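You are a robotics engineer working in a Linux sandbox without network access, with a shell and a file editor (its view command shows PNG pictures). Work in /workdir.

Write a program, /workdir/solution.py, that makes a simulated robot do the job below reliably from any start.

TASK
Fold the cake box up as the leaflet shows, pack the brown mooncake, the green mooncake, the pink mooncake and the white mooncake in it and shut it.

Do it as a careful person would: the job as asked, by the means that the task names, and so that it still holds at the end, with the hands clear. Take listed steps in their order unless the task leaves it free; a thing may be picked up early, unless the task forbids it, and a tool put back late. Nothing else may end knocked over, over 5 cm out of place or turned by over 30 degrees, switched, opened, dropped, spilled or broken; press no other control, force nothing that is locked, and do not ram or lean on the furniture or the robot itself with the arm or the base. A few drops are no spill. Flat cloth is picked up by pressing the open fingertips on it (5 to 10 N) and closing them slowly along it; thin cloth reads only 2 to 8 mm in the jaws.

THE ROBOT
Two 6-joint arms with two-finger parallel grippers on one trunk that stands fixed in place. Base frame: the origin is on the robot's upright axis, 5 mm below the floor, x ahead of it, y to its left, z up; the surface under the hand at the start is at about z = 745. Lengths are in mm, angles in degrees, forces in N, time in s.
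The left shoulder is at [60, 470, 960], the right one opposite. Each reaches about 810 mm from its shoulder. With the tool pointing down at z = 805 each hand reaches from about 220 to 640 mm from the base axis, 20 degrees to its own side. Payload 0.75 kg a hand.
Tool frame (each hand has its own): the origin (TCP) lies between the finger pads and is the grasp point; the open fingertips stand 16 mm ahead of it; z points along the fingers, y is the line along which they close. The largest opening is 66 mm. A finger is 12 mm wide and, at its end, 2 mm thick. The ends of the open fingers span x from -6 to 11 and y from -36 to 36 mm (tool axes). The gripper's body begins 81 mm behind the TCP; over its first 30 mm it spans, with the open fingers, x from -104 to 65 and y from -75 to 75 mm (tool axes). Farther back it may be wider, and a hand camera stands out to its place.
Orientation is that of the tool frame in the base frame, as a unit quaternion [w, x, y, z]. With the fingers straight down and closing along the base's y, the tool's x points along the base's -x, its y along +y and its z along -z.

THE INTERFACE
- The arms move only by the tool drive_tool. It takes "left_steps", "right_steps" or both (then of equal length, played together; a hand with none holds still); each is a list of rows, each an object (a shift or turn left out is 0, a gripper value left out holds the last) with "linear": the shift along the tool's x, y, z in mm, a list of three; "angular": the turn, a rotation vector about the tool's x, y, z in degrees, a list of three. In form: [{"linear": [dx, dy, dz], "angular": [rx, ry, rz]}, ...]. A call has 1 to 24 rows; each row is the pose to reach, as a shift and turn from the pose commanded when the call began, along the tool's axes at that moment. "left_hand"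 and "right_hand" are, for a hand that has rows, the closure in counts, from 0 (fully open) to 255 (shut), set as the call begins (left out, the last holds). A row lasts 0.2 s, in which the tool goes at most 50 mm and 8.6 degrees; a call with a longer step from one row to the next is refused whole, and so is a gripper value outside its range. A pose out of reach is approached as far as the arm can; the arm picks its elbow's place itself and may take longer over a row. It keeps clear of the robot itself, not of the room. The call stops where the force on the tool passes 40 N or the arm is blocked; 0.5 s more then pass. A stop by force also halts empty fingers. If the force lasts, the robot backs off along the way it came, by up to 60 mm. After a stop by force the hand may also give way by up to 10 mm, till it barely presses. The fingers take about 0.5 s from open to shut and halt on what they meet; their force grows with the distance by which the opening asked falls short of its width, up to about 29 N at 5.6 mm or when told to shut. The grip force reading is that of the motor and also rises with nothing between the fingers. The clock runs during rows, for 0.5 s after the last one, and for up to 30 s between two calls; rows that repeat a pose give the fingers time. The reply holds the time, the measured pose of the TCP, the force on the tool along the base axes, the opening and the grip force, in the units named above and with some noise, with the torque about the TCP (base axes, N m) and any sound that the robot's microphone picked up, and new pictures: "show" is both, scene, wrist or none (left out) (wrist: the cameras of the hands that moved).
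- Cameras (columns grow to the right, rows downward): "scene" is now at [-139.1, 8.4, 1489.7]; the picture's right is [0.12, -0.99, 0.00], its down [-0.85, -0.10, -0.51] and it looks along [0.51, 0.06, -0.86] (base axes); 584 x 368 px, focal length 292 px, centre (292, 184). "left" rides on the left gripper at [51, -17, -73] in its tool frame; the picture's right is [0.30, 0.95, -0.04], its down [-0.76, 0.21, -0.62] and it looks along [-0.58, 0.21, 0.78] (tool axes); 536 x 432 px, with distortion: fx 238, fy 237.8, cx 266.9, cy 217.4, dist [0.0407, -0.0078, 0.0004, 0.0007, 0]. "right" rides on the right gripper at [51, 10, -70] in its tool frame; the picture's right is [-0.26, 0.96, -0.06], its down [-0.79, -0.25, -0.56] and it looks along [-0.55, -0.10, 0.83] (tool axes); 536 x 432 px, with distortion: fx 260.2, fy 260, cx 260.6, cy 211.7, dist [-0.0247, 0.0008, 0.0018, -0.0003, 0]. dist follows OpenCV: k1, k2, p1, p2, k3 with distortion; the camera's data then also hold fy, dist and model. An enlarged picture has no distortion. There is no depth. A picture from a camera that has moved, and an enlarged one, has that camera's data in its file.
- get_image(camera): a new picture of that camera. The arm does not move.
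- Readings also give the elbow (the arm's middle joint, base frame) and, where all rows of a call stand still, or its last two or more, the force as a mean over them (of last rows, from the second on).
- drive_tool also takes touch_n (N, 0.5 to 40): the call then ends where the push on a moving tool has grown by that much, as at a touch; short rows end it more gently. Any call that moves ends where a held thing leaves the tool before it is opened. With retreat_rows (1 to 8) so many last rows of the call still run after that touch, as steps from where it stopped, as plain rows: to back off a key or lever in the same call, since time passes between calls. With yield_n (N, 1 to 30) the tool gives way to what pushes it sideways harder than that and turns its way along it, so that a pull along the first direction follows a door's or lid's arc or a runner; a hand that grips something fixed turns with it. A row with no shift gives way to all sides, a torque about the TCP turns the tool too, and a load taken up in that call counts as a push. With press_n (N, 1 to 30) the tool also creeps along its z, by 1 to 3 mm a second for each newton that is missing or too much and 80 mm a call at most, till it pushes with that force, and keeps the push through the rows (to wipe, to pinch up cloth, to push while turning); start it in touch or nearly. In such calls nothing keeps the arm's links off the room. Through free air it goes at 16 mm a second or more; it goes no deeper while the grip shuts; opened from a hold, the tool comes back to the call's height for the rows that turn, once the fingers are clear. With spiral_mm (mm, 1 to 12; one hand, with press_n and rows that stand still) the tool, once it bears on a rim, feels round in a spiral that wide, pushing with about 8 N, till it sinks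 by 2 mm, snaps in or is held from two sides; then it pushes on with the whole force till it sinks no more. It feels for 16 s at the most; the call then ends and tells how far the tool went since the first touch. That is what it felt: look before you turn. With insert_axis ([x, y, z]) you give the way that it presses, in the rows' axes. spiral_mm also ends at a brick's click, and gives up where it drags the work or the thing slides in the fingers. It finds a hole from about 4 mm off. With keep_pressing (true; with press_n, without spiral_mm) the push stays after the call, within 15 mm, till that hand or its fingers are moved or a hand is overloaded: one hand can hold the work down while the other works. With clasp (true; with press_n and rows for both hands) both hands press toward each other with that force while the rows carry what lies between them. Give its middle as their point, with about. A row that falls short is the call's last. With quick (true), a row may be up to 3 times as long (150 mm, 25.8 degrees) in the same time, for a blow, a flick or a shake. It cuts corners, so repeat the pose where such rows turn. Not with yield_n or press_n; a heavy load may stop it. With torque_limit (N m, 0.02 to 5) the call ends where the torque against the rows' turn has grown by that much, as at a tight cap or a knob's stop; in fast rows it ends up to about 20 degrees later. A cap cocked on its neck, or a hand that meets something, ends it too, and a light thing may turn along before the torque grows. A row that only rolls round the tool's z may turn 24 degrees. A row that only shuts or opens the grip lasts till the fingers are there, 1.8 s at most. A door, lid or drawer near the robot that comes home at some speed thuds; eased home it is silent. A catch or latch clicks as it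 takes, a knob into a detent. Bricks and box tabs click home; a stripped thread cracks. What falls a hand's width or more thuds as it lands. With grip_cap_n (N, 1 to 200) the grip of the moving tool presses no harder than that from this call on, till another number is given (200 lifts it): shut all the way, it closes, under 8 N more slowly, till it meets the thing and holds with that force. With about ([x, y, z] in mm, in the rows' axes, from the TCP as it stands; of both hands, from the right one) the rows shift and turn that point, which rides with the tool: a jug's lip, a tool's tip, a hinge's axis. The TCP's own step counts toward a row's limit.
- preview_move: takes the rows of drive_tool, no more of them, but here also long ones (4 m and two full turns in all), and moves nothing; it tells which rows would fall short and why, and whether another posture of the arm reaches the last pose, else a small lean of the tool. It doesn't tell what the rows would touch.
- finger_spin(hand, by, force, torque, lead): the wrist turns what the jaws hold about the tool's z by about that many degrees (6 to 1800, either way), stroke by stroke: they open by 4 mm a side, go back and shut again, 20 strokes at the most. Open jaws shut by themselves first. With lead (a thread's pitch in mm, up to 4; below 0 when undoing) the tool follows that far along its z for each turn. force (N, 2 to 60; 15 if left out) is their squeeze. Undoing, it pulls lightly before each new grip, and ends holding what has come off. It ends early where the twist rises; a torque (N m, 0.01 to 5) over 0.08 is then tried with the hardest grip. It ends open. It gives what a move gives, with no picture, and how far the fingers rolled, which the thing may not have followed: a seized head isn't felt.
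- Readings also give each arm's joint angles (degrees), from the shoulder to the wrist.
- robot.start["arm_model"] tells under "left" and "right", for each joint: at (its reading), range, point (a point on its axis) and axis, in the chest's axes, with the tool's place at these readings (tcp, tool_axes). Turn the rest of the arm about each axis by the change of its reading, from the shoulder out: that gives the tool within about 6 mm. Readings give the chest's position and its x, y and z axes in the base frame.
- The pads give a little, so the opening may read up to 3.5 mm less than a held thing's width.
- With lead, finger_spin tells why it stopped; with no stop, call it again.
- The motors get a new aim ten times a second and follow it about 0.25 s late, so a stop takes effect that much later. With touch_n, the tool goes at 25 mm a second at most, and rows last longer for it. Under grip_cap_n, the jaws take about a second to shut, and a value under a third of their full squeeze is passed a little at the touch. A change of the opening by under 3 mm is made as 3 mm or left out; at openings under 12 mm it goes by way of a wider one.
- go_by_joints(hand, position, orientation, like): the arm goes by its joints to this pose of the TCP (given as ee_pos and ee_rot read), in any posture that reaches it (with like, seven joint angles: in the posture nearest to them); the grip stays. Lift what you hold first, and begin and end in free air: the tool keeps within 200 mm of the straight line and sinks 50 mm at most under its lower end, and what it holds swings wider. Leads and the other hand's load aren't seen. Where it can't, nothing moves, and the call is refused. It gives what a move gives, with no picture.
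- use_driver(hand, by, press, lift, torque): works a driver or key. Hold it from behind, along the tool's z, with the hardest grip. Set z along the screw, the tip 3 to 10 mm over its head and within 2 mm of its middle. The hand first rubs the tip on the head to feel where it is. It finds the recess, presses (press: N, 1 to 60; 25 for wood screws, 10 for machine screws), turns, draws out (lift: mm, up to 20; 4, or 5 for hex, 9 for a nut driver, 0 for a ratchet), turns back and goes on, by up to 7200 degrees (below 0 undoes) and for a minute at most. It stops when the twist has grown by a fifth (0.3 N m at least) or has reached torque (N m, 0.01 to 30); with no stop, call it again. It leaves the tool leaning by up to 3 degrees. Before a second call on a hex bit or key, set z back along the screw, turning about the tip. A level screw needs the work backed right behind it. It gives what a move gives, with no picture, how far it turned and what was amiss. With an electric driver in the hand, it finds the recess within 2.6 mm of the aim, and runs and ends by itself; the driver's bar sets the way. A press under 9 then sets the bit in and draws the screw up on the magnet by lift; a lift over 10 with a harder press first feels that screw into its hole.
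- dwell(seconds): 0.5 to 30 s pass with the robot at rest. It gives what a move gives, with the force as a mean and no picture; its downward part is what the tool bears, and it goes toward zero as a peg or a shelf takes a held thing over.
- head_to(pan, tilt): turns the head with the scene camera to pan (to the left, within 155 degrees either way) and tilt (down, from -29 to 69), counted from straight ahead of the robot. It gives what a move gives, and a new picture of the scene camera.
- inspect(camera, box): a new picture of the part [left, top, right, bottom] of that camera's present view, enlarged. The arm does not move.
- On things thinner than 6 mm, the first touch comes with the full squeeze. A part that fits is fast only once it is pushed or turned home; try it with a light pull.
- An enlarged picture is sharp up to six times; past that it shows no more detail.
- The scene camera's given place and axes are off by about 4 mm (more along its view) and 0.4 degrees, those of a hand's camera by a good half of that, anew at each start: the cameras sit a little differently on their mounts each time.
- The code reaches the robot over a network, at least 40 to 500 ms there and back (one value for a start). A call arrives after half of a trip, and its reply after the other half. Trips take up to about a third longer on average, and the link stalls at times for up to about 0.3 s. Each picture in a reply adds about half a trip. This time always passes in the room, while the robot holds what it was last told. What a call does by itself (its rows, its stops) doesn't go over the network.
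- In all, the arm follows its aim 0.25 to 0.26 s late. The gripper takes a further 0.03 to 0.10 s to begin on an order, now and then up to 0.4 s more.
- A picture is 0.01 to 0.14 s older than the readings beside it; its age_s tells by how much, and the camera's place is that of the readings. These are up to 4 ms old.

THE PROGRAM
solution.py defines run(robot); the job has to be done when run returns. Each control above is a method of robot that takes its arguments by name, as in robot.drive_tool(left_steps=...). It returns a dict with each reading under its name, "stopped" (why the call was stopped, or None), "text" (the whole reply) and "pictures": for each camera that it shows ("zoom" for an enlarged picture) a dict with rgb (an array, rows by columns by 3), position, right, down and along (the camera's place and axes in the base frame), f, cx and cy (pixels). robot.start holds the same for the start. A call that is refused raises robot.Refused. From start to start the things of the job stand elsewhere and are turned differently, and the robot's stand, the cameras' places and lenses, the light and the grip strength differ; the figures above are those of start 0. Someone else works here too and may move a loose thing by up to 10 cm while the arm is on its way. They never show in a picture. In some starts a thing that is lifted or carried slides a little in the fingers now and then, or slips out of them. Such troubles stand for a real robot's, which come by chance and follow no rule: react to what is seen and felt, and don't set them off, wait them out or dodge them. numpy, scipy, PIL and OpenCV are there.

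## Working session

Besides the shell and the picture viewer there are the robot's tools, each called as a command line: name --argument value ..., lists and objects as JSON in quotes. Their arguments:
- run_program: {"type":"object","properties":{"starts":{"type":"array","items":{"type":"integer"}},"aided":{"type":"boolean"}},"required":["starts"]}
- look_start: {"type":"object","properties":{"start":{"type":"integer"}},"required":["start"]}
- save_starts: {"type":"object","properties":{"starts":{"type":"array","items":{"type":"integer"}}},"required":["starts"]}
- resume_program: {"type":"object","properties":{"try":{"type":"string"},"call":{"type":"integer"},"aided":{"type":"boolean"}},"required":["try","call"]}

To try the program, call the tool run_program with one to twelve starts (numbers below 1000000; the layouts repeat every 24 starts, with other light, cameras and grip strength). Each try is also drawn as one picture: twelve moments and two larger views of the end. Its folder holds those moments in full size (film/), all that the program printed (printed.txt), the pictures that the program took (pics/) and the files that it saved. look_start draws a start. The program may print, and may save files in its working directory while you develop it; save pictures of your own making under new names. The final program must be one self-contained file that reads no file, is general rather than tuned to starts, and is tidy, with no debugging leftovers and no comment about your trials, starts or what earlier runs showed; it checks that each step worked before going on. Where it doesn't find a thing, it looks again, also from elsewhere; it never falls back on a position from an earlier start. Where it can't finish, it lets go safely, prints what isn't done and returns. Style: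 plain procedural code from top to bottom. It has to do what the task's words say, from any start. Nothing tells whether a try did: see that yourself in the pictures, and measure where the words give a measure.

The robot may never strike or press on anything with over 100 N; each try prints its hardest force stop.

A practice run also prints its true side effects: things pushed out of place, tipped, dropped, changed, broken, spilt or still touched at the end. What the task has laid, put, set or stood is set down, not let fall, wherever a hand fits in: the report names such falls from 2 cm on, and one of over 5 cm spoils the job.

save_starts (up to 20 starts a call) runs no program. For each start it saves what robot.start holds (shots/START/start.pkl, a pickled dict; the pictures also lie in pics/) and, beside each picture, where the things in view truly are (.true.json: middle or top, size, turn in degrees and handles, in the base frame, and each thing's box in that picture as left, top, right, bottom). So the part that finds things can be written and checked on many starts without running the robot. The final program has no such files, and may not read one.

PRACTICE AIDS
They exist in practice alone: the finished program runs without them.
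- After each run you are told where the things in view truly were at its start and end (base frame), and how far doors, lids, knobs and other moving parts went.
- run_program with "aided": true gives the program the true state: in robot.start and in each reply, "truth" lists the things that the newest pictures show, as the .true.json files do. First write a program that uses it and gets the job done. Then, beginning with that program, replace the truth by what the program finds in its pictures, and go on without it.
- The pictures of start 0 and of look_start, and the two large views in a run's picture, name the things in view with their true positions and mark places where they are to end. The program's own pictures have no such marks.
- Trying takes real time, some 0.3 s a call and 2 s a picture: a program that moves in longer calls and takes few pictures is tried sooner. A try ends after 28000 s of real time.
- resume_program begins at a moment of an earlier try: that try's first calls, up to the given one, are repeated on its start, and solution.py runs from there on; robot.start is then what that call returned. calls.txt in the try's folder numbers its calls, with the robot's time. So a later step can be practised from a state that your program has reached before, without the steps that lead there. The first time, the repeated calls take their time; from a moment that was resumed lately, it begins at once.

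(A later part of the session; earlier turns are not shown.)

```bash
cd /workdir && sed -n 1,420p solution.py
```

```text
"""Folds the roll-end cake box, packs the four mooncakes and shuts it.

Lengths are in mm, angles in degrees, forces in N. Poses are 4 x 4 matrices. The box frame has its origin
on the middle of the box's floor, with y toward the lid and z up. A hand's pose is that of the point
between its fingertips.
"""
from contextlib import suppress
from itertools import product

import cv2
import numpy as np
from scipy.optimize import least_squares, linear_sum_assignment
from scipy.spatial.distance import cdist
from scipy.spatial.transform import Rotation

X, Y, Z = np.eye(3)
HANDS = ("left", "right")
SIDE = {"left": 1, "right": -1}

# What the program knows of the robot and the work; run() fills it.
S = {}


# ---------------------------------------------------------------- geometry

def unit(v):
    return np.asarray(v, float) / np.linalg.norm(v)


def sin(a):
    return np.sin(np.radians(a))


def cos(a):
    return np.cos(np.radians(a))


def bearing(x, y):
    return np.degrees(np.arctan2(y, x))


def rot(axis, angle):
    return cv2.Rodrigues(unit(axis) * np.radians(angle))[0]


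def pose(R, p):
    T = np.eye(4)
    T[:3, :3], T[:3, 3] = R, p
    return T


def shift(p):
    return pose(np.eye(3), p)


def inv(T):
    return np.linalg.inv(T)


def at(T, points):
    return np.asarray(points, float) @ T[:3, :3].T + T[:3, 3]


def twist(v):
    """The pose of a shift v[:3] and a rotation vector v[3:]."""
    return pose(cv2.Rodrigues(np.radians(v[3:]))[0], v[:3])


def untwist(T):
    return np.r_[T[:3, 3], Rotation.from_matrix(T[:3, :3]).as_rotvec(degrees=True)]


def between(A, B, u):
    return A @ twist(u * untwist(inv(A) @ B))


def apart(A, B):
    """Distance and angle between two poses."""
    return np.linalg.norm(untwist(inv(A) @ B).reshape(2, 3), axis=1)


def level(x, y, z, turn):
    return pose(rot(Z, turn), [x, y, z])


def heading(T):
    return bearing(T[0, 0], T[1, 0])


# ---------------------------------------------------------------- the box

def mirrored(half):
    return half + [(-x, y) for x, y in reversed(half)]


def box_panels():
    """Each panel's parent, a point of its crease, the direction away from the crease, and its flat outline."""
    rows = {
        "floor": (None, (0, 0), Y, mirrored([(86.5, -76.6), (86.5, 76.6)])),
        "front wall": ("floor", (0, -76.6), -Y, mirrored([(88.5, -127.5), (88.5, -76.6)])),
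        "wall top": ("front wall", (0, -127.5), -Y, mirrored([(84, -134.3), (84.4, -127.5)])),
        "inner wall": ("wall top", (0, -134.3), -Y, mirrored(
            [(29.7, -183.5), (32.7, -186.5), (63, -186.5), (66, -183.5), (81, -183.5), (84, -134.3)])),
        "back wall": ("floor", (0, 76.6), Y, mirrored([(86.7, 76.6), (86.7, 127.5)])),
        "lid": ("back wall", (0, 127.5), Y, mirrored([(82.6, 127.5), (82.6, 271)])),
        "lid flap": ("lid", (0, 271), Y, mirrored([(77, 271), (65.3, 313)])),
    }
    side = [(86.5, -73.1), (138, -73.1), (138, 73.1), (86.5, 73.1)]
    ear = [(136, 73.1), (136, 112.5), (126, 132.5), (90.3, 132.5), (90.3, 73.1)]
    wing = [(82.1, 135), (91, 136.5), (99, 141.5), (108, 151), (117, 164.5), (125.3, 181), (125.3, 247), (82.1, 265)]
    for name, s in (("left", -1), ("right", 1)):
        rows[name + " side"] = ("floor", (86.5 * s, 0), s * X, np.multiply(side, (s, 1)))
        rows[name + " wing"] = ("lid", (82.1 * s, 214), s * X, np.multiply(wing, (s, 1)))
        for end, t in ((" front ear", -1), (" back ear", 1)):
            rows[name + end] = (name + " side", (86.5 * s, 73.1 * t), t * Y, np.multiply(ear, (s, t)))
    panels = {}
    for name, (parent, crease, out, outline) in rows.items():
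        outline = np.array(outline, np.float32)
        if cv2.contourArea(outline, True) < 0:
            outline = outline[::-1].copy()
        panels[name] = {"parent": parent, "crease": np.r_[crease, -CARD / 2], "out": out, "outline": outline}
    return panels


CARD = 3
PANELS = box_panels()


def on_blank(p):
    return any(cv2.pointPolygonTest(q["outline"], (float(p[0]), float(p[1])), False) >= 0 for q in PANELS.values())


def panel_edges(name):
    """The ends and the outward normal of each edge of a flat panel."""
    corners = np.pad(PANELS[name]["outline"].astype(float), ((0, 0), (0, 1)))
    return [(a, b, unit(np.cross(b - a, Z))) for a, b in zip(corners, np.roll(corners, -1, 0))]


def panel_faces(name):
    """The corners, normal and redness of each face of a flat panel; cut edges are not red."""
    edges = panel_edges(name)
    top = np.array([a for a, _, _ in edges])
    rims = [(np.array([a, b, b - CARD * Z, a - CARD * Z]), n, 1 if on_blank((a + b + n) / 2) else .45)
            for a, b, n in edges]
    return rims + [(top, Z, 1), (top - CARD * Z, -Z, 1)]


FACES = {name: panel_faces(name) for name in PANELS}


def folded(name, angles):
    """The motion that takes a panel from the flat blank to its place at these fold angles."""
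    panel = PANELS[name]
    if panel["parent"] is None:
        return np.eye(4)
    R = rot([panel["out"][1], -panel["out"][0], 0], angles[name])
    return folded(panel["parent"], angles) @ pose(R, panel["crease"] - R @ panel["crease"])


# ---------------------------------------------------------------- the arms

TIP = shift([2.5, 0, 16])
DOWN = np.diag([-1., 1, -1])


def shoulder(hand):
    return np.array([60., 470 * SIDE[hand], 960])


def span(hand, p):
    """How far a point of the base frame lies from the hand's shoulder, seen from above."""
    return np.hypot(*(p - shoulder(hand))[:2])


def forward(hand, q):
    """The tool's pose, the elbow and the wrist at six joint angles."""
    s = SIDE[hand]
    upper = rot(Z, -s * q[0]) @ rot(Y, q[1])
    fore = upper @ rot(Y, q[2] - 90)
    R = fore @ rot(X, -s * q[3]) @ rot(Y, q[4]) @ rot(X, -s * q[5]) @ rot(Y, 90)
    elbow = shoulder(hand) + upper @ [59.55, 0, 300]
    wrist = elbow + 300 * fore[:, 0]
    return pose(R, wrist + 199.7 * R[:, 2]), elbow, wrist


def joints_for(hand, T):
    """The six joint angles for a tool pose; beyond reach, those of the stretched arm."""
    s = SIDE[hand]
    w = at(T, [0, 0, -199.7]) - shoulder(hand)
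    a, b = 305.85, 300
    d = min(np.linalg.norm(w), a + b - 1e-3)
    swing, rise = bearing(w[0], w[1]), bearing(np.hypot(w[0], w[1]), w[2])
    upper = 78.773 - rise - np.degrees(np.arccos((a * a + d * d - b * b) / (2 * a * d)))
    fore = np.degrees(np.arccos((b * b + d * d - a * a) / (2 * b * d))) - rise
    M = (rot(Z, swing) @ rot(Y, fore)).T @ T[:3, :3] @ rot(Y, -90)
    return np.array([-s * swing, upper, fore + 90 - upper, -s * bearing(-M[2, 0], M[1, 0]),
                     np.degrees(np.arccos(np.clip(M[0, 0], -1, 1))), -s * bearing(M[0, 2], M[0, 1])])


def tool(azimuth, tilt, roll=0):
    """The fingers pointing down, tipped toward an azimuth and rolled about themselves."""
    return rot(Z, azimuth) @ rot(Y, -tilt) @ DOWN @ rot(Z, roll)


# ---------------------------------------------------------------- moving

# Stiffness of the joints, in N m a radian.
STIFFNESS = np.array([65, 255, 240, 78, 37, 10.4])
JOINT_RANGE = [-174, -100, 8, -174, -104, -174], [174, 69.5, 175, 174, 125, 174]


def read_pose(hand):
    w, x, y, z = S["reply"][hand + "_ee_rot"]
    return pose(Rotation.from_quat([x, y, z, w]).as_matrix(), S["reply"][hand + "_ee_pos"])


def read_joints(hand):
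    """The joint angles, finer than they are reported."""
    T = read_pose(hand)
    T[:3, :3] = between(T, forward(hand, np.delete(S["reply"][hand + "_joint angles"], 2))[0], .5)[:3, :3]
    return joints_for(hand, T)


def opening(hand):
    return S["reply"][hand + "_finger_gap"]


def stand(hand, errors):
    """How the arm as a whole sits off its nominal place."""
    return shift(shoulder(hand)) @ twist(errors[6:12]) @ shift(-shoulder(hand))


def true_pose(hand, q, errors):
    """The tool's pose at these joint readings, given the errors of the joints, the stand and the camera."""
    return stand(hand, errors) @ forward(hand, q + errors[:6])[0]


def readings_for(hand, T):
    """The joint readings at which the fingertips truly take a pose in the box frame."""
    errors = S["errors"][hand]
    return joints_for(hand, inv(stand(hand, errors)) @ S["box"] @ T @ inv(TIP)) - errors[:6]


def reachable(hand, T):
    """Whether the fingertips can take a pose in the box frame with a margin at every joint."""
    q = readings_for(hand, T)
    within = np.all(q > [-100, -30, 36, -85, 17 + abs(q[3]) / 8, -165]) and np.all(q < [100, 68, 140, 85, 121, 165])
    return within and forward(hand, q)[2][0] > 200


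def here(hand):
    return inv(S["box"]) @ true_pose(hand, read_joints(hand), S["errors"][hand]) @ TIP


def slack(hand, q):
    """The least and the most by which each joint rests off its command, from weight and friction."""
    T, elbow, wrist = forward(hand, q)
    e, f, t = np.diff([shoulder(hand), elbow, wrist, T[:3, 3]], axis=0) @ rot(Z, -SIDE[hand] * q[0])[:, 0]
    return (np.array([-.31, -.05 + .0013 * e + .0007 * f, .08, -.1, -.05 + .0015 * t, -.28]),
            np.array([.31, .2 + .005 * e + .0026 * f + .001 * t, .62 + .0013 * f, .1, .18 + .0015 * t, .22]))


def give(hand, q, force):
    """How far the joints give when the fingertips push with this force."""
    p = np.array([at(forward(hand, q + e)[0], TIP[:3, 3]) for e in np.eye(7, 6) * .01])
    return np.degrees((p[:6] - p[6]) / np.radians(.01) / 1000 @ force / STIFFNESS)


def subdivide(ways, mm, deg):
    """Splits the hands' equally long lists of poses into steps of at most mm and deg, without the first pose."""
    steps = {hand: [] for hand in ways}
    for legs in zip(*(zip(way, way[1:]) for way in ways.values())):
        count = int(max(np.max(apart(A, B) / (mm, deg)) for A, B in legs)) + 1
        for hand, (A, B) in zip(ways, legs):
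            steps[hand] += [between(A, B, (k + 1) / count) for k in range(count)]
    return steps


def padded(ways):
    count = max(len(way) for way in ways.values())
    return {hand: way + way[-1:] * (count - len(way)) for hand, way in ways.items()}


def drive(commands, gaps, rest, **options):
    """Plays tool poses in the base frame and rest rows after them; returns why it was stopped, or None."""
    rows = subdivide(padded({hand: [S["command"][hand]] + way for hand, way in commands.items()}), 48, 8.4)
    rows = {hand: way + way[-1:] * rest for hand, way in rows.items()}
    for hand, gap in gaps.items():
        options[hand + "_hand"] = round(255 * (1 - float(np.clip(gap / 66, 0, 1))))
    for first in range(0, max(map(len, rows.values())), 24):
        for hand, way in rows.items():
            steps = [untwist(inv(S["command"][hand]) @ T).tolist() for T in way[first:first + 24]]
            options[hand + "_steps"] = [{"linear": v[:3], "angular": v[3:]} for v in steps]
        reply = S["reply"] = S["robot"].drive_tool(**options)
        S["command"].update({hand: way[first:first + 24][-1] for hand, way in rows.items()})
        S["clicks"] += reply["text"].count("click")
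        if reply["stopped"] or "out of reach" in reply["text"]:
            return reply["stopped"] or "a pose was out of reach"
    return None


def commands_for(hand, way, force):
    """The commands that make the soft arm follow a way in the box frame and come to push with this force."""
    before = S["push"][hand]
    ramp = int(np.linalg.norm(force - before) / 4.01) + 1
    last = read_joints(hand)
    low, high = slack(hand, last)
    lag = np.clip((high - last + joints_for(hand, S["command"][hand])) / (high - low), 0, 1)
    commands = []
    for k, T in enumerate(way + way[-1:] * (ramp - len(way))):
        q = readings_for(hand, T)
        lag, last = np.clip(lag + (q - last) / .15, 0, 1), q
        low, high = slack(hand, q)
        lead = give(hand, q, S["box"][:3, :3] @ (before + (force - before) * min(1, (k + 1) / ramp)))
        q = q + lead - high + np.clip(lag + lead / .3, 0, 1) * (high - low)
        commands.append(forward(hand, np.clip(q, *JOINT_RANGE))[0])
    S["aim"][hand], S["push"][hand] = S["box"] @ way[-1], force
    return commands


def note_stop():
    """After a stop both hands hold where they are, and their commands are only roughly known."""
    for hand in HANDS:
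        q = read_joints(hand)
        S["command"][hand], S["push"][hand] = forward(hand, q - np.mean(slack(hand, q), 0))[0], 0 * Z
        S["adrift"].add(hand)


def move_both(ways, gaps=None, forces=None, mm=30, deg=6, rest=0, loaded=False, **options):
    """Moves the hands through lists of poses in the box frame, by at most mm and deg a row.

    A stop raises RuntimeError. The exception is card that slides out of the jaws, as it is meant to in folding:
    then both hands take up their aims and forces again.
    """
    steps = subdivide(padded({hand: [here(hand)] + way for hand, way in ways.items()}), mm, deg) if ways else {}
    commands = {hand: [S["command"][hand]] for hand in gaps or {}}
    for hand, way in steps.items():
        commands[hand] = commands_for(hand, way, (forces or {}).get(hand, 0 * Z))
    for _ in range(4):
        stop = drive(commands, gaps or {}, rest, **options)
        if stop is None:
            return
        forces = dict(S["push"])
        note_stop()
        if loaded or "left the tool" not in stop:
            break
        steps = subdivide({hand: [here(hand), inv(S["box"]) @ S["aim"][hand]] for hand in HANDS}, min(mm, 10), deg)
        commands = {hand: commands_for(hand, steps[hand], forces[hand]) for hand in HANDS}
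    raise RuntimeError(stop)


def move(hand, *way, gap=None, press=0, **options):
    """Moves one hand through poses in the box frame, pressing down with so many newtons."""
    move_both({hand: list(way)} if way else {}, None if gap is None else {hand: gap}, {hand: -press * Z}, **options)


def swing(hand, T, **options):
    """Goes to a pose through free air, with every joint turning evenly."""
    errors = S["errors"][hand]
    way = np.linspace(read_joints(hand), readings_for(hand, T), 7)[1:]
    move(hand, *(inv(S["box"]) @ true_pose(hand, q, errors) @ TIP for q in way), mm=45, deg=8, **options)


def jump(hand, T):
    """Sends the tool to a pose in the base frame outright, so that its command is known exactly."""
    x, y, z, w = Rotation.from_matrix(T[:3, :3]).as_quat().tolist()
    for _ in range(4):
        S["reply"] = S["robot"].go_by_joints(hand=hand, position=T[:3, 3].tolist(), orientation=[w, x, y, z],
                                             like=np.insert(joints_for(hand, T), 2, 0).tolist())
        if not S["reply"]["stopped"]:
            S["command"][hand], S["aim"][hand], S["push"][hand] = T, S["box"] @ here(hand), 0 * Z
            S["adrift"].discard(hand)
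            return
        note_stop()
    raise RuntimeError(S["reply"]["stopped"])


def rise(hand, height=90, **options):
    """Lifts the fingertips clear of the box. After a stop, this is where the hand's command is set anew."""
    T = here(hand)
    if T[2, 3] < height - 5:
        move(hand, shift((height - T[2, 3]) * Z) @ T, **options)
    if hand in S["adrift"]:
        jump(hand, shift(10 * Z) @ read_pose(hand))


def aside(hand):
    return pose(DOWN, [300, 560 * SIDE[hand], 980])


def safe_height():
    return max(120, box_points(S["angles"])[:, 2].max() + 30)


def go_aside(hand):
    if apart(here("left"), here("right"))[0] < 250:
        T = shift(max(65 - here(hand)[2, 3], 0) * Z) @ here(hand)
        move(hand, T, shift([0, 170 * SIDE[hand], max(safe_height() - T[2, 3], 0)]) @ T)
    rise(hand, safe_height())
    T = inv(S["box"]) @ aside(hand) @ TIP
    if apart(here(hand), T)[0] > 40:
        swing(hand, T)
        jump(hand, aside(hand))


def park(*hands):
    """Takes the hands out of the scene camera's view, first away from each other."""
    for hand in hands:
        if not attempt([hand], go_aside, hand):
            go_aside(hand)


def wait(seconds):
    S["reply"] = S["robot"].dwell(seconds=seconds)
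    if S["reply"]["stopped"]:
        note_stop()


def let_go(hand):
    """Eases the jaws open and draws the hand back from whatever it touches."""
```

run_program --starts '[4823,4824,4825,4826,4827,4828,4829,4830,4831,4832,4833,4834]'

```text
start 4823: the program ran to its end; ended at 1549 s after 789 calls; force stops 0; side effects: none; picture: runs/098_start4823/film.png
truly, at the start (base frame, mm): cake box middle [488.0, 359.0, 735.0], turned 17.0 degrees; brown mooncake middle [404.0, -74.0, 746.0], turned -170.0 degrees; cake box inside top [487.0, 361.0, 736.0], turned 17.0 degrees; green mooncake middle [425.0, -173.0, 746.0], turned 155.0 degrees; pink mooncake middle [386.0, 68.0, 746.0], turned -88.0 degrees; white mooncake middle [509.0, 15.0, 746.0], turned -137.0 degrees; cake box left side middle [380.0, 326.0, 735.0], turned to -0.0 degrees (shut 90.0, open 0.0); cake box left back ear middle [351.0, 424.0, 735.0], turned to 0.0 degrees (shut 90.0, open 0.0); cake box back wall middle [458.0, 457.0, 735.0], turned to -0.0 degrees (shut 90.0, open 0.0); cake box left front ear middle [411.0, 228.0, 735.0], turned to -0.0 degrees (shut 90.0, open 0.0); cake box front wall middle [518.0, 261.0, 735.0], turned to -0.0 degrees (shut 90.0, open 0.0); cake box left lid wing middle [331.0, 523.0, 735.0], turned to 0.0 degrees (shut 90.0, open 0.0); cake box wall top middle [526.0, 234.0, 735.0], turned to -0.0 degrees (shut 90.0, open 0.0); cake box lid middle [429.0, 550.0, 735.0], turned to 0.0 degrees (shut 90.0, open 0.0); cake box right side middle [595.0, 392.0, 735.0], turned to -0.0 degrees (shut 90.0, open 0.0); cake box right back ear middle [565.0, 489.0, 735.0], turned to 0.0 degrees (shut 90.0, open 0.0)
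truly, at the end (base frame, mm): cake box middle [380.0, -27.0, 735.0], turned -7.0 degrees; cake box inside top [380.0, -25.0, 736.0], turned -7.0 degrees
truly, parts that move: cake box left side turns from 90 (shut) to 0 (open) degrees: -0 at the start, -0 to 145 on the way, 89.2 at the end; cake box left back ear turns from 90 (shut) to 0 (open) degrees: 0 at the start, -23.9 to 148.2 on the way, 89.7 at the end; cake box back wall turns from 90 (shut) to 0 (open) degrees: -0 at the start, -3.4 to 90.5 on the way, 87.8 at the end; cake box left front ear turns from 90 (shut) to 0 (open) degrees: -0 at the start, -23.9 to 147.6 on the way, 89.6 at the end; cake box front wall turns from 90 (shut) to 0 (open) degrees: -0 at the start, -3.2 to 91.5 on the way, 89.4 at the end; cake box left lid wing turns from 90 (shut) to 0 (open) degrees: 0 at the start, 0 to 154.7 on the way, 88.7 at the end; cake box wall top turns from 90 (shut) to 0 (open) degrees: -0 at the start, -0.1 to 88.5 on the way, 87.5 at the end; cake box lid turns from 90 (shut) to 0 (open) degrees: 0 at the start, -0.1 to 93.6 on the way, 93.6 at the end
The box is folded, packed and shut.

start 4824: the program ran to its end; ended at 1628 s after 815 calls; force stops 0; side effects: none; picture: runs/098_start4824/film.png
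truly, at the start (base frame, mm): cake box middle [538.0, 267.0, 747.0], turned -20.0 degrees; brown mooncake middle [522.0, -210.0, 759.0], turned -67.0 degrees; cake box inside top [538.0, 269.0, 748.0], turned -20.0 degrees; green mooncake middle [382.0, 49.0, 759.0], turned -173.0 degrees; pink mooncake middle [393.0, -256.0, 759.0], turned -83.0 degrees; white mooncake middle [564.0, 18.0, 759.0], turned 136.0 degrees; cake box left front ear middle [397.0, 210.0, 747.0], turned to -0.0 degrees (shut 90.0, open 0.0); cake box left side middle [432.0, 306.0, 747.0], turned to -0.0 degrees (shut 90.0, open 0.0); cake box front wall middle [502.0, 171.0, 747.0], turned to -0.0 degrees (shut 90.0, open 0.0); cake box wall top middle [492.0, 144.0, 747.0], turned to -0.0 degrees (shut 90.0, open 0.0); cake box inner wall middle [483.0, 117.0, 747.0], turned to -0.0 degrees (shut 90.0, open 0.0); cake box left back ear middle [467.0, 401.0, 747.0], turned to 0.0 degrees (shut 90.0, open 0.0); cake box back wall middle [573.0, 363.0, 747.0], turned to -0.0 degrees (shut 90.0, open 0.0); cake box right front ear middle [607.0, 132.0, 747.0], turned to -0.0 degrees (shut 90.0, open 0.0); cake box right side middle [643.0, 229.0, 747.0], turned to -0.0 degrees (shut 90.0, open 0.0); cake box left lid wing middle [512.0, 492.0, 747.0], turned to 0.0 degrees (shut 90.0, open 0.0)
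truly, at the end (base frame, mm): cake box middle [439.0, -32.0, 747.0], turned -4.0 degrees
truly, parts that move: cake box left front ear turns from 90 (shut) to 0 (open) degrees: -0 at the start, -25.8 to 147.7 on the way, 89.6 at the end; cake box left side turns from 90 (shut) to 0 (open) degrees: -0 at the start, -0 to 145.7 on the way, 88.9 at the end; cake box front wall turns from 90 (shut) to 0 (open) degrees: -0 at the start, -5 to 92.3 on the way, 89.5 at the end; cake box wall top turns from 90 (shut) to 0 (open) degrees: -0 at the start, -0.1 to 83.6 on the way, 81.7 at the end; cake box inner wall turns from 90 (shut) to 0 (open) degrees: -0 at the start, -0 to 124.5 on the way, 97.4 at the end; cake box left back ear turns from 90 (shut) to 0 (open) degrees: 0 at the start, -25.7 to 148 on the way, 89.6 at the end; cake box back wall turns from 90 (shut) to 0 (open) degrees: -0 at the start, -2.5 to 90.5 on the way, 87.6 at the end; cake box right front ear turns from 90 (shut) to 0 (open) degrees: -0 at the start, -17.9 to 149.6 on the way, 89.6 at the end
The box is folded, packed and shut.

start 4825: the program ran to its end; ended at 1664 s after 845 calls; force stops 0; side effects: none; picture: runs/098_start4825/film.png
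truly, at the start (base frame, mm): cake box middle [415.0, 168.0, 746.0], turned -52.0 degrees; brown mooncake middle [429.0, -67.0, 757.0], turned 45.0 degrees; cake box inside top [416.0, 169.0, 748.0], turned -52.0 degrees; green mooncake middle [331.0, -234.0, 757.0], turned -106.0 degrees; pink mooncake middle [303.0, -58.0, 757.0], turned -11.0 degrees; white mooncake middle [554.0, -1.0, 757.0], turned 128.0 degrees; cake box front wall middle [334.0, 105.0, 746.0], turned to -0.0 degrees (shut 90.0, open 0.0); cake box wall top middle [311.0, 88.0, 746.0], turned to -0.0 degrees (shut 90.0, open 0.0); cake box inner wall middle [289.0, 70.0, 746.0], turned to -0.0 degrees (shut 90.0, open 0.0); cake box left front ear middle [265.0, 194.0, 746.0], turned to -0.0 degrees (shut 90.0, open 0.0); cake box left side middle [346.0, 257.0, 746.0], turned to -0.0 degrees (shut 90.0, open 0.0); cake box right front ear middle [402.0, 17.0, 746.0], turned to -0.0 degrees (shut 90.0, open 0.0); cake box right side middle [484.0, 79.0, 746.0], turned to -0.0 degrees (shut 90.0, open 0.0); cake box back wall middle [496.0, 231.0, 746.0], turned to -0.0 degrees (shut 90.0, open 0.0); cake box left back ear middle [427.0, 319.0, 746.0], turned to 0.0 degrees (shut 90.0, open 0.0); cake box right back ear middle [564.0, 142.0, 746.0], turned to 0.0 degrees (shut 90.0, open 0.0)
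truly, at the end (base frame, mm): cake box middle [379.0, -27.0, 746.0], turned -4.0 degrees
truly, parts that move: cake box front wall turns from 90 (shut) to 0 (open) degrees: -0 at the start, -4 to 91.7 on the way, 89.5 at the end; cake box wall top turns from 90 (shut) to 0 (open) degrees: -0 at the start, -0.1 to 84.8 on the way, 81.9 at the end; cake box inner wall turns from 90 (shut) to 0 (open) degrees: -0 at the start, -0 to 125.7 on the way, 97.2 at the end; cake box left front ear turns from 90 (shut) to 0 (open) degrees: -0 at the start, -17.2 to 147.7 on the way, 89.6 at the end; cake box left side turns from 90 (shut) to 0 (open) degrees: -0 at the start, -0 to 142.4 on the way, 88.9 at the end; cake box right front ear turns from 90 (shut) to 0 (open) degrees: -0 at the start, -23 to 147.2 on the way, 89.6 at the end; cake box right side turns from 90 (shut) to 0 (open) degrees: -0 at the start, -0 to 144.6 on the way, 89.4 at the end; cake box back wall turns from 90 (shut) to 0 (open) degrees: -0 at the start, -1.8 to 90.5 on the way, 88.1 at the end
The box is folded, packed and shut.

start 4826: the program ran to its end; ended at 1630 s after 771 calls; force stops 0; side effects: none; picture: runs/098_start4826/film.png
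truly, at the start (base frame, mm): cake box middle [381.0, 364.0, 745.0], turned -17.0 degrees; brown mooncake middle [579.0, 56.0, 758.0], turned -123.0 degrees; cake box inside top [381.0, 366.0, 747.0], turned -17.0 degrees; green mooncake middle [510.0, 165.0, 758.0], turned -58.0 degrees; pink mooncake middle [605.0, -133.0, 758.0], turned 92.0 degrees; white mooncake middle [420.0, 26.0, 758.0], turned 105.0 degrees; cake box left side middle [274.0, 397.0, 745.0], turned to -0.0 degrees (shut 90.0, open 0.0); cake box front wall middle [351.0, 267.0, 745.0], turned to -0.0 degrees (shut 90.0, open 0.0); cake box wall top middle [343.0, 239.0, 745.0], turned to -0.0 degrees (shut 90.0, open 0.0); cake box left front ear middle [244.0, 299.0, 745.0], turned to -0.0 degrees (shut 90.0, open 0.0); cake box back wall middle [410.0, 462.0, 745.0], turned to -0.0 degrees (shut 90.0, open 0.0); cake box inner wall middle [335.0, 212.0, 745.0], turned to -0.0 degrees (shut 90.0, open 0.0); cake box right side middle [488.0, 332.0, 745.0], turned to -0.0 degrees (shut 90.0, open 0.0); cake box left back ear middle [303.0, 494.0, 745.0], turned to 0.0 degrees (shut 90.0, open 0.0); cake box right front ear middle [459.0, 234.0, 745.0], turned to -0.0 degrees (shut 90.0, open 0.0); cake box right back ear middle [518.0, 430.0, 745.0], turned to 0.0 degrees (shut 90.0, open 0.0)
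truly, at the end (base frame, mm): cake box middle [380.0, -17.0, 745.0], turned 0.0 degrees; brown mooncake middle [541.0, -82.0, 758.0], turned -124.0 degrees; cake box inside top [380.0, -16.0, 747.0], turned 0.0 degrees; green mooncake middle [532.0, -143.0, 758.0], turned -117.0 degrees; pink mooncake middle [605.0, -133.0, 758.0], turned 92.0 degrees; white mooncake middle [514.0, -222.0, 758.0], turned 79.0 degrees; cake box right front ear middle [438.0, -91.0, 772.0], turned to 89.6 degrees (shut 90.0, open 0.0); cake box right side middle [467.0, -17.0, 771.0], turned to 89.0 degrees (shut 90.0, open 0.0); cake box wall top middle [380.0, -91.0, 797.0], turned to 84.4 degrees (shut 90.0, open 0.0); cake box inner wall middle [380.0, -87.0, 772.0], turned to 94.8 degrees (shut 90.0, open 0.0); cake box front wall middle [380.0, -94.0, 771.0], turned to 89.5 degrees (shut 90.0, open 0.0); cake box right back ear middle [438.0, 58.0, 771.0], turned to 85.2 degrees (shut 90.0, open 0.0); cake box right lid wing middle [461.0, 138.0, 845.0], turned to 88.5 degrees (shut 90.0, open 0.0); cake box left front ear middle [322.0, -91.0, 772.0], turned to 89.6 degrees (shut 90.0, open 0.0); cake box back wall middle [379.0, 79.0, 762.0], turned to 40.5 degrees (shut 90.0, open 0.0); cake box left side middle [293.0, -18.0, 771.0], turned to 89.0 degrees (shut 90.0, open 0.0)
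truly, parts that move: cake box left side turns from 90 (shut) to 0 (open) degrees: -0 at the start, -0 to 150.1 on the way, 89 at the end; cake box front wall turns from 90 (shut) to 0 (open) degrees: -0 at the start, -1.8 to 91.9 on the way, 89.5 at the end; cake box wall top turns from 90 (shut) to 0 (open) degrees: -0 at the start, -0.1 to 86.8 on the way, 84.4 at the end; cake box left front ear turns from 90 (shut) to 0 (open) degrees: -0 at the start, -41.4 to 148.2 on the way, 89.6 at the end; cake box back wall turns from 90 (shut) to 0 (open) degrees: -0 at the start, -1.6 to 90.5 on the way, 40.5 at the end; cake box inner wall turns from 90 (shut) to 0 (open) degrees: -0 at the start, -0 to 124.3 on the way, 94.8 at the end; cake box right side turns from 90 (shut) to 0 (open) degrees: -0 at the start, -0 to 142.9 on the way, 89 at the end; cake box left back ear turns from 90 (shut) to 0 (open) degrees: 0 at the start, -41.3 to 148.6 on the way, 85.2 at the end
Stopped: it found no way there; nothing moved. Not done: packing the mooncakes, shutting the lid.

start 4827: the program ran to its end; ended at 1694 s after 772 calls; force stops 0; side effects: none; picture: runs/098_start4827/film.png
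truly, at the start (base frame, mm): cake box middle [385.0, 264.0, 747.0], turned 44.0 degrees; brown mooncake middle [541.0, -91.0, 758.0], turned -8.0 degrees; cake box inside top [383.0, 265.0, 749.0], turned 44.0 degrees; green mooncake middle [366.0, -144.0, 758.0], turned 115.0 degrees; pink mooncake middle [420.0, -7.0, 758.0], turned -58.0 degrees; white mooncake middle [510.0, -311.0, 758.0], turned -84.0 degrees; cake box left side middle [304.0, 186.0, 747.0], turned to 0.0 degrees (shut 90.0, open 0.0); cake box left front ear middle [375.0, 112.0, 747.0], turned to -0.0 degrees (shut 90.0, open 0.0); cake box left back ear middle [233.0, 260.0, 747.0], turned to 0.0 degrees (shut 90.0, open 0.0); cake box front wall middle [455.0, 190.0, 747.0], turned to -0.0 degrees (shut 90.0, open 0.0); cake box wall top middle [475.0, 169.0, 747.0], turned to -0.0 degrees (shut 90.0, open 0.0); cake box back wall middle [314.0, 338.0, 747.0], turned to -0.0 degrees (shut 90.0, open 0.0); cake box inner wall middle [495.0, 149.0, 747.0], turned to -0.0 degrees (shut 90.0, open 0.0); cake box left lid wing middle [171.0, 340.0, 747.0], turned to 0.0 degrees (shut 90.0, open 0.0); cake box right side middle [466.0, 342.0, 747.0], turned to -0.0 degrees (shut 90.0, open 0.0); cake box right front ear middle [536.0, 267.0, 747.0], turned to -0.0 degrees (shut 90.0, open 0.0)
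truly, at the end (base frame, mm): cake box middle [390.0, -23.0, 747.0], turned -4.0 degrees; cake box inside top [391.0, -21.0, 749.0], turned -4.0 degrees
truly, parts that move: cake box left side turns from 90 (shut) to 0 (open) degrees: 0 at the start, 0 to 141.4 on the way, 89.2 at the end; cake box left front ear turns from 90 (shut) to 0 (open) degrees: -0 at the start, -14.1 to 148.1 on the way, 89.6 at the end; cake box left back ear turns from 90 (shut) to 0 (open) degrees: 0 at the start, -14 to 148.4 on the way, 89.5 at the end; cake box front wall turns from 90 (shut) to 0 (open) degrees: -0 at the start, -2.3 to 92.5 on the way, 89.4 at the end; cake box wall top turns from 90 (shut) to 0 (open) degrees: -0 at the start, -0.1 to 88.6 on the way, 88.5 at the end; cake box back wall turns from 90 (shut) to 0 (open) degrees: -0 at the start, -2.3 to 90.5 on the way, 87.8 at the end; cake box inner wall turns from 90 (shut) to 0 (open) degrees: -0 at the start, -0 to 114 on the way, 90.7 at the end; cake box left lid wing turns from 90 (shut) to 0 (open) degrees: 0 at the start, 0 to 152.8 on the way, 88.6 at the end
The box is folded, packed and shut.

start 4828: the program ran to its end; ended at 1624 s after 834 calls; force stops 0; side effects: none; picture: runs/098_start4828/film.png
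truly, at the start (base frame, mm): cake box middle [496.0, 279.0, 735.0], turned 14.0 degrees; brown mooncake middle [583.0, -253.0, 745.0], turned -13.0 degrees; cake box inside top [495.0, 281.0, 736.0], turned 14.0 degrees; green mooncake middle [481.0, 5.0, 745.0], turned 24.0 degrees; pink mooncake middle [360.0, -32.0, 745.0], turned -58.0 degrees; white mooncake middle [425.0, -121.0, 745.0], turned -47.0 degrees; cake box left front ear middle [412.0, 153.0, 735.0], turned to -0.0 degrees (shut 90.0, open 0.0); cake box left side middle [387.0, 252.0, 735.0], turned to -0.0 degrees (shut 90.0, open 0.0); cake box front wall middle [521.0, 180.0, 735.0], turned to -0.0 degrees (shut 90.0, open 0.0); cake box wall top middle [528.0, 152.0, 735.0], turned to -0.0 degrees (shut 90.0, open 0.0); cake box inner wall middle [535.0, 124.0, 735.0], turned to -0.0 degrees (shut 90.0, open 0.0); cake box left back ear middle [362.0, 351.0, 735.0], turned to 0.0 degrees (shut 90.0, open 0.0); cake box back wall middle [471.0, 378.0, 735.0], turned to -0.0 degrees (shut 90.0, open 0.0); cake box right front ear middle [629.0, 207.0, 735.0], turned to -0.0 degrees (shut 90.0, open 0.0); cake box right side middle [605.0, 307.0, 735.0], turned to -0.0 degrees (shut 90.0, open 0.0); cake box left lid wing middle [348.0, 451.0, 735.0], turned to 0.0 degrees (shut 90.0, open 0.0)
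truly, at the end (base frame, mm): cake box middle [376.0, -29.0, 735.0], turned -4.0 degrees
truly, parts that move: cake box left front ear turns from 90 (shut) to 0 (open) degrees: -0 at the start, -40.6 to 148 on the way, 89.6 at the end; cake box left side turns from 90 (shut) to 0 (open) degrees: -0 at the start, -0 to 149.8 on the way, 89.2 at the end; cake box front wall turns from 90 (shut) to 0 (open) degrees: -0 at the start, -3.2 to 91.1 on the way, 89.4 at the end; cake box wall top turns from 90 (shut) to 0 (open) degrees: -0 at the start, -0.3 to 89.6 on the way, 86.3 at the end; cake box inner wall turns from 90 (shut) to 0 (open) degrees: -0 at the start, -0 to 123.8 on the way, 92.8 at the end; cake box left back ear turns from 90 (shut) to 0 (open) degrees: 0 at the start, -40.5 to 148.9 on the way, 89.9 at the end; cake box back wall turns from 90 (shut) to 0 (open) degrees: -0 at the start, -2 to 90.5 on the way, 87.7 at the end; cake box right front ear turns from 90 (shut) to 0 (open) degrees: -0 at the start, -29.9 to 147.6 on the way, 89.6 at the end
The box is folded, packed and shut.

start 4829: the program ran to its end; ended at 1682 s after 883 calls; force stops 0; side effects: none; picture: runs/098_start4829/film.png
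truly, at the start (base frame, mm): cake box middle [491.0, 219.0, 748.0], turned 15.0 degrees; brown mooncake middle [327.0, -81.0, 759.0], turned 70.0 degrees; cake box inside top [490.0, 221.0, 749.0], turned 15.0 degrees; green mooncake middle [458.0, -127.0, 759.0], turned 52.0 degrees; pink mooncake middle [326.0, -142.0, 759.0], turned 121.0 degrees; white mooncake middle [308.0, 86.0, 759.0], turned -141.0 degrees; cake box left side middle [383.0, 190.0, 748.0], turned to -0.0 degrees (shut 90.0, open 0.0); cake box left back ear middle [356.0, 288.0, 748.0], turned to 0.0 degrees (shut 90.0, open 0.0); cake box back wall middle [464.0, 318.0, 748.0], turned to -0.0 degrees (shut 90.0, open 0.0); cake box left front ear middle [410.0, 91.0, 748.0], turned to -0.0 degrees (shut 90.0, open 0.0); cake box front wall middle [518.0, 121.0, 748.0], turned to -0.0 degrees (shut 90.0, open 0.0); cake box wall top middle [525.0, 93.0, 748.0], turned to -0.0 degrees (shut 90.0, open 0.0); cake box left lid wing middle [340.0, 388.0, 748.0], turned to 0.0 degrees (shut 90.0, open 0.0); cake box right side middle [599.0, 249.0, 748.0], turned to -0.0 degrees (shut 90.0, open 0.0); cake box inner wall middle [533.0, 66.0, 748.0], turned to -0.0 degrees (shut 90.0, open 0.0); cake box lid middle [439.0, 412.0, 748.0], turned to 0.0 degrees (shut 90.0, open 0.0)
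truly, at the end (base frame, mm): cake box middle [378.0, -30.0, 748.0], turned -3.0 degrees
truly, parts that move: cake box left side turns from 90 (shut) to 0 (open) degrees: -0 at the start, -0 to 142.4 on the way, 88.9 at the end; cake box left back ear turns from 90 (shut) to 0 (open) degrees: 0 at the start, -17 to 148.2 on the way, 89.6 at the end; cake box back wall turns from 90 (shut) to 0 (open) degrees: -0 at the start, -1.8 to 90.5 on the way, 87.6 at the end; cake box left front ear turns from 90 (shut) to 0 (open) degrees: -0 at the start, -17 to 148 on the way, 89.6 at the end; cake box front wall turns from 90 (shut) to 0 (open) degrees: -0 at the start, -2.8 to 92.5 on the way, 89.5 at the end; cake box wall top turns from 90 (shut) to 0 (open) degrees: -0 at the start, -0.2 to 83.9 on the way, 82.3 at the end; cake box left lid wing turns from 90 (shut) to 0 (open) degrees: 0 at the start, 0 to 157.4 on the way, 91.7 at the end; cake box right side turns from 90 (shut) to 0 (open) degrees: -0 at the start, -0 to 143 on the way, 89.4 at the end
The box is folded, packed and shut.

start 4830: the program ran to its end; ended at 1757 s after 781 calls; force stops 0; side effects: none; picture: runs/098_start4830/film.png
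truly, at the start (base frame, mm): cake box middle [398.0, 308.0, 741.0], turned 46.0 degrees; brown mooncake middle [321.0, -23.0, 753.0], turned -119.0 degrees; cake box inside top [397.0, 310.0, 742.0], turned 46.0 degrees; green mooncake middle [479.0, -309.0, 753.0], turned 41.0 degrees; pink mooncake middle [409.0, -289.0, 753.0], turned -88.0 degrees; white mooncake middle [467.0, -64.0, 753.0], turned 174.0 degrees; cake box left side middle [321.0, 227.0, 741.0], turned to 0.0 degrees (shut 90.0, open 0.0); cake box left front ear middle [396.0, 157.0, 741.0], turned to -0.0 degrees (shut 90.0, open 0.0); cake box left back ear middle [248.0, 297.0, 741.0], turned to 0.0 degrees (shut 90.0, open 0.0); cake box front wall middle [473.0, 238.0, 741.0], turned to -0.0 degrees (shut 90.0, open 0.0); cake box wall top middle [494.0, 218.0, 741.0], turned to -0.0 degrees (shut 90.0, open 0.0); cake box inner wall middle [514.0, 198.0, 741.0], turned to -0.0 degrees (shut 90.0, open 0.0); cake box back wall middle [324.0, 379.0, 741.0], turned to -0.0 degrees (shut 90.0, open 0.0); cake box left lid wing middle [182.0, 374.0, 741.0], turned to 0.0 degrees (shut 90.0, open 0.0); cake box right side middle [476.0, 390.0, 741.0], turned to -0.0 degrees (shut 90.0, open 0.0); cake box right front ear middle [550.0, 319.0, 741.0], turned to -0.0 degrees (shut 90.0, open 0.0)
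truly, at the end (base frame, mm): cake box middle [375.0, -27.0, 741.0], turned -3.0 degrees; cake box inside top [375.0, -26.0, 742.0], turned -3.0 degrees
truly, parts that move: cake box left side turns from 90 (shut) to 0 (open) degrees: 0 at the start, 0 to 144.2 on the way, 88.9 at the end; cake box left front ear turns from 90 (shut) to 0 (open) degrees: -0 at the start, -22.2 to 148.1 on the way, 89.6 at the end; cake box left back ear turns from 90 (shut) to 0 (open) degrees: 0 at the start, -22.2 to 148.5 on the way, 90 at the end; cake box front wall turns from 90 (shut) to 0 (open) degrees: -0 at the start, -2.6 to 91.7 on the way, 89.5 at the end; cake box wall top turns from 90 (shut) to 0 (open) degrees: -0 at the start, -0.1 to 83 on the way, 81.1 at the end; cake box inner wall turns from 90 (shut) to 0 (open) degrees: -0 at the start, -0 to 122.6 on the way, 98 at the end; cake box back wall turns from 90 (shut) to 0 (open) degrees: -0 at the start, -2.4 to 90.5 on the way, 87.6 at the end; cake box left lid wing turns from 90 (shut) to 0 (open) degrees: 0 at the start, 0 to 152.6 on the way, 88.5 at the end
The box is folded, packed and shut.

start 4831: the program ran to its end; ended at 1598 s after 823 calls; force stops 0; side effects: none; picture: runs/098_start4831/film.png
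truly, at the start (base frame, mm): cake box middle [493.0, 294.0, 745.0], turned 28.0 degrees; brown mooncake middle [417.0, -125.0, 755.0], turned 61.0 degrees; cake box inside top [492.0, 295.0, 746.0], turned 28.0 degrees; green mooncake middle [530.0, -41.0, 755.0], turned 18.0 degrees; pink mooncake middle [342.0, -7.0, 755.0], turned 8.0 degrees; white mooncake middle [416.0, 55.0, 755.0], turned 8.0 degrees; cake box left back ear middle [347.0, 332.0, 745.0], turned to 0.0 degrees (shut 90.0, open 0.0); cake box left side middle [394.0, 242.0, 745.0], turned to -0.0 degrees (shut 90.0, open 0.0); cake box left lid wing middle [310.0, 426.0, 745.0], turned to 0.0 degrees (shut 90.0, open 0.0); cake box left front ear middle [441.0, 151.0, 745.0], turned to -0.0 degrees (shut 90.0, open 0.0); cake box back wall middle [446.0, 385.0, 745.0], turned to -0.0 degrees (shut 90.0, open 0.0); cake box lid middle [401.0, 470.0, 745.0], turned to 0.0 degrees (shut 90.0, open 0.0); cake box front wall middle [541.0, 203.0, 745.0], turned to -0.0 degrees (shut 90.0, open 0.0); cake box wall top middle [554.0, 178.0, 745.0], turned to -0.0 degrees (shut 90.0, open 0.0); cake box inner wall middle [567.0, 152.0, 745.0], turned to -0.0 degrees (shut 90.0, open 0.0); cake box right back ear middle [545.0, 436.0, 745.0], turned to 0.0 degrees (shut 90.0, open 0.0)
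truly, at the end (base frame, mm): cake box middle [382.0, -24.0, 745.0], turned -2.0 degrees; cake box inside top [382.0, -23.0, 746.0], turned -2.0 degrees; green mooncake middle [351.0, 16.0, 758.0], turned 24.0 degrees
truly, parts that move: cake box left back ear turns from 90 (shut) to 0 (open) degrees: 0 at the start, -42.9 to 148.5 on the way, 90.7 at the end; cake box left side turns from 90 (shut) to 0 (open) degrees: -0 at the start, -0 to 150.5 on the way, 88.9 at the end; cake box left lid wing turns from 90 (shut) to 0 (open) degrees: 0 at the start, 0 to 152.1 on the way, 87.9 at the end; cake box left front ear turns from 90 (shut) to 0 (open) degrees: -0 at the start, -42.9 to 147.8 on the way, 89.6 at the end; cake box back wall turns from 90 (shut) to 0 (open) degrees: -0 at the start, -1.8 to 90.5 on the way, 88.7 at the end; cake box lid turns from 90 (shut) to 0 (open) degrees: 0 at the start, -0.1 to 92.6 on the way, 92.6 at the end; cake box front wall turns from 90 (shut) to 0 (open) degrees: -0 at the start, -3.2 to 90.6 on the way, 89.5 at the end; cake box wall top turns from 90 (shut) to 0 (open) degrees: -0 at the start, -0.1 to 83.1 on the way, 80.2 at the end
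The box is folded, packed and shut.

start 4832: the program ran to its end; ended at 1697 s after 880 calls; force stops 1, the hardest at 46 N; side effects: none; picture: runs/098_start4832/film.png
truly, at the start (base frame, mm): cake box middle [490.0, 354.0, 737.0], turned 23.0 degrees; brown mooncake middle [445.0, 134.0, 748.0], turned 106.0 degrees; cake box inside top [489.0, 355.0, 738.0], turned 23.0 degrees; green mooncake middle [389.0, 42.0, 748.0], turned -179.0 degrees; pink mooncake middle [512.0, 0.0, 748.0], turned 134.0 degrees; white mooncake middle [312.0, 213.0, 748.0], turned 155.0 degrees; cake box left back ear middle [347.0, 405.0, 737.0], turned to 0.0 degrees (shut 90.0, open 0.0); cake box back wall middle [450.0, 448.0, 737.0], turned to -0.0 degrees (shut 90.0, open 0.0); cake box left lid wing middle [318.0, 502.0, 737.0], turned to 0.0 degrees (shut 90.0, open 0.0); cake box lid middle [413.0, 538.0, 737.0], turned to 0.0 degrees (shut 90.0, open 0.0); cake box left side middle [386.0, 311.0, 737.0], turned to -0.0 degrees (shut 90.0, open 0.0); cake box right back ear middle [554.0, 491.0, 737.0], turned to 0.0 degrees (shut 90.0, open 0.0); cake box right lid wing middle [506.0, 580.0, 737.0], turned to 0.0 degrees (shut 90.0, open 0.0); cake box lid flap middle [378.0, 623.0, 737.0], turned to 0.0 degrees (shut 90.0, open 0.0); cake box right side middle [593.0, 397.0, 737.0], turned to -0.0 degrees (shut 90.0, open 0.0); cake box left front ear middle [426.0, 216.0, 737.0], turned to -0.0 degrees (shut 90.0, open 0.0)
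truly, at the end (base frame, mm): cake box middle [374.0, -31.0, 737.0], turned -4.0 degrees
truly, parts that move: cake box left back ear turns from 90 (shut) to 0 (open) degrees: 0 at the start, -19.5 to 148.6 on the way, 89.5 at the end; cake box back wall turns from 90 (shut) to 0 (open) degrees: -0 at the start, -2.4 to 90.5 on the way, 88.5 at the end; cake box left lid wing turns from 90 (shut) to 0 (open) degrees: 0 at the start, 0 to 155 on the way, 88.2 at the end; cake box lid turns from 90 (shut) to 0 (open) degrees: 0 at the start, -0.2 to 92.8 on the way, 92.8 at the end; cake box left side turns from 90 (shut) to 0 (open) degrees: -0 at the start, -0 to 143.3 on the way, 89.2 at the end; cake box right back ear turns from 90 (shut) to 0 (open) degrees: 0 at the start, -17.2 to 149.1 on the way, 89.5 at the end; cake box right lid wing turns from 90 (shut) to 0 (open) degrees: 0 at the start, 0 to 152 on the way, 87.9 at the end; cake box lid flap turns from 90 (shut) to 0 (open) degrees: 0 at the start, 0 to 115.2 on the way, 87.1 at the end
The box is folded, packed and shut.

start 4833: the program ran to its end; ended at 1914 s after 808 calls; force stops 0; side effects: none; picture: runs/098_start4833/film.png
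truly, at the start (base frame, mm): cake box middle [428.0, 171.0, 737.0], turned 41.0 degrees; brown mooncake middle [642.0, -82.0, 748.0], turned 98.0 degrees; cake box inside top [427.0, 172.0, 739.0], turned 41.0 degrees; green mooncake middle [296.0, -74.0, 748.0], turned 46.0 degrees; pink mooncake middle [396.0, -180.0, 748.0], turned 100.0 degrees; white mooncake middle [465.0, -273.0, 748.0], turned -97.0 degrees; cake box left side middle [344.0, 97.0, 737.0], turned to 0.0 degrees (shut 90.0, open 0.0); cake box left back ear middle [277.0, 173.0, 737.0], turned to 0.0 degrees (shut 90.0, open 0.0); cake box back wall middle [360.0, 248.0, 737.0], turned to -0.0 degrees (shut 90.0, open 0.0); cake box left front ear middle [412.0, 20.0, 737.0], turned to -0.0 degrees (shut 90.0, open 0.0); cake box left lid wing middle [218.0, 256.0, 737.0], turned to 0.0 degrees (shut 90.0, open 0.0); cake box front wall middle [496.0, 94.0, 737.0], turned to -0.0 degrees (shut 90.0, open 0.0); cake box lid middle [296.0, 320.0, 737.0], turned to -0.0 degrees (shut 90.0, open 0.0); cake box wall top middle [515.0, 73.0, 737.0], turned to -0.0 degrees (shut 90.0, open 0.0); cake box right side middle [512.0, 245.0, 737.0], turned to -0.0 degrees (shut 90.0, open 0.0); cake box inner wall middle [534.0, 52.0, 737.0], turned to -0.0 degrees (shut 90.0, open 0.0)
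truly, at the end (base frame, mm): cake box middle [372.0, -31.0, 737.0], turned -4.0 degrees
truly, parts that move: cake box left side turns from 90 (shut) to 0 (open) degrees: 0 at the start, 0 to 144.4 on the way, 89.1 at the end; cake box left back ear turns from 90 (shut) to 0 (open) degrees: 0 at the start, -22.4 to 148.1 on the way, 89.5 at the end; cake box back wall turns from 90 (shut) to 0 (open) degrees: -0 at the start, -2.4 to 90.5 on the way, 87.6 at the end; cake box left front ear turns from 90 (shut) to 0 (open) degrees: -0 at the start, -22.5 to 148.1 on the way, 89.6 at the end; cake box left lid wing turns from 90 (shut) to 0 (open) degrees: 0 at the start, 0 to 153.4 on the way, 88.7 at the end; cake box front wall turns from 90 (shut) to 0 (open) degrees: -0 at the start, -2.9 to 92.4 on the way, 89.4 at the end; cake box lid turns from 90 (shut) to 0 (open) degrees: -0 at the start, -0.2 to 93.6 on the way, 93.6 at the end; cake box wall top turns from 90 (shut) to 0 (open) degrees: -0 at the start, -0.1 to 90 on the way, 86.8 at the end
The box is folded, packed and shut.

start 4834: the program ran to its end; ended at 1838 s after 890 calls; force stops 0; side effects: none; picture: runs/098_start4834/film.png
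truly, at the start (base frame, mm): cake box middle [355.0, 234.0, 743.0], turned 9.0 degrees; brown mooncake middle [397.0, -174.0, 755.0], turned 35.0 degrees; cake box inside top [354.0, 236.0, 744.0], turned 9.0 degrees; green mooncake middle [455.0, -39.0, 755.0], turned 93.0 degrees; pink mooncake middle [501.0, 11.0, 755.0], turned -102.0 degrees; white mooncake middle [336.0, 18.0, 755.0], turned 82.0 degrees; cake box inner wall middle [379.0, 76.0, 743.0], turned to -0.0 degrees (shut 90.0, open 0.0); cake box back wall middle [339.0, 335.0, 743.0], turned to 0.0 degrees (shut 90.0, open 0.0); cake box left front ear middle [260.0, 115.0, 743.0], turned to -0.0 degrees (shut 90.0, open 0.0); cake box left side middle [244.0, 217.0, 743.0], turned to -0.0 degrees (shut 90.0, open 0.0); cake box wall top middle [375.0, 104.0, 743.0], turned to -0.0 degrees (shut 90.0, open 0.0); cake box left back ear middle [228.0, 317.0, 743.0], turned to 0.0 degrees (shut 90.0, open 0.0); cake box front wall middle [371.0, 133.0, 743.0], turned to -0.0 degrees (shut 90.0, open 0.0); cake box right side middle [466.0, 251.0, 743.0], turned to -0.0 degrees (shut 90.0, open 0.0); cake box right back ear middle [450.0, 352.0, 743.0], turned to 0.0 degrees (shut 90.0, open 0.0); cake box lid middle [324.0, 431.0, 743.0], turned to 0.0 degrees (shut 90.0, open 0.0)
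truly, at the end (base frame, mm): cake box middle [410.0, -25.0, 743.0], turned -5.0 degrees
truly, parts that move: cake box inner wall turns from 90 (shut) to 0 (open) degrees: -0 at the start, -0 to 121.2 on the way, 91.7 at the end; cake box back wall turns from 90 (shut) to 0 (open) degrees: 0 at the start, -3.6 to 90.5 on the way, 87.7 at the end; cake box left front ear turns from 90 (shut) to 0 (open) degrees: -0 at the start, -23.2 to 147.5 on the way, 89.6 at the end; cake box left side turns from 90 (shut) to 0 (open) degrees: -0 at the start, -0 to 144.8 on the way, 89.1 at the end; cake box wall top turns from 90 (shut) to 0 (open) degrees: -0 at the start, -0.1 to 88.5 on the way, 87.5 at the end; cake box left back ear turns from 90 (shut) to 0 (open) degrees: 0 at the start, -23.2 to 148.3 on the way, 89.4 at the end; cake box front wall turns from 90 (shut) to 0 (open) degrees: -0 at the start, -1.3 to 91.6 on the way, 89.4 at the end; cake box right side turns from 90 (shut) to 0 (open) degrees: -0 at the start, -0 to 145.1 on the way, 89.4 at the end
The box is folded, packed and shut.
```

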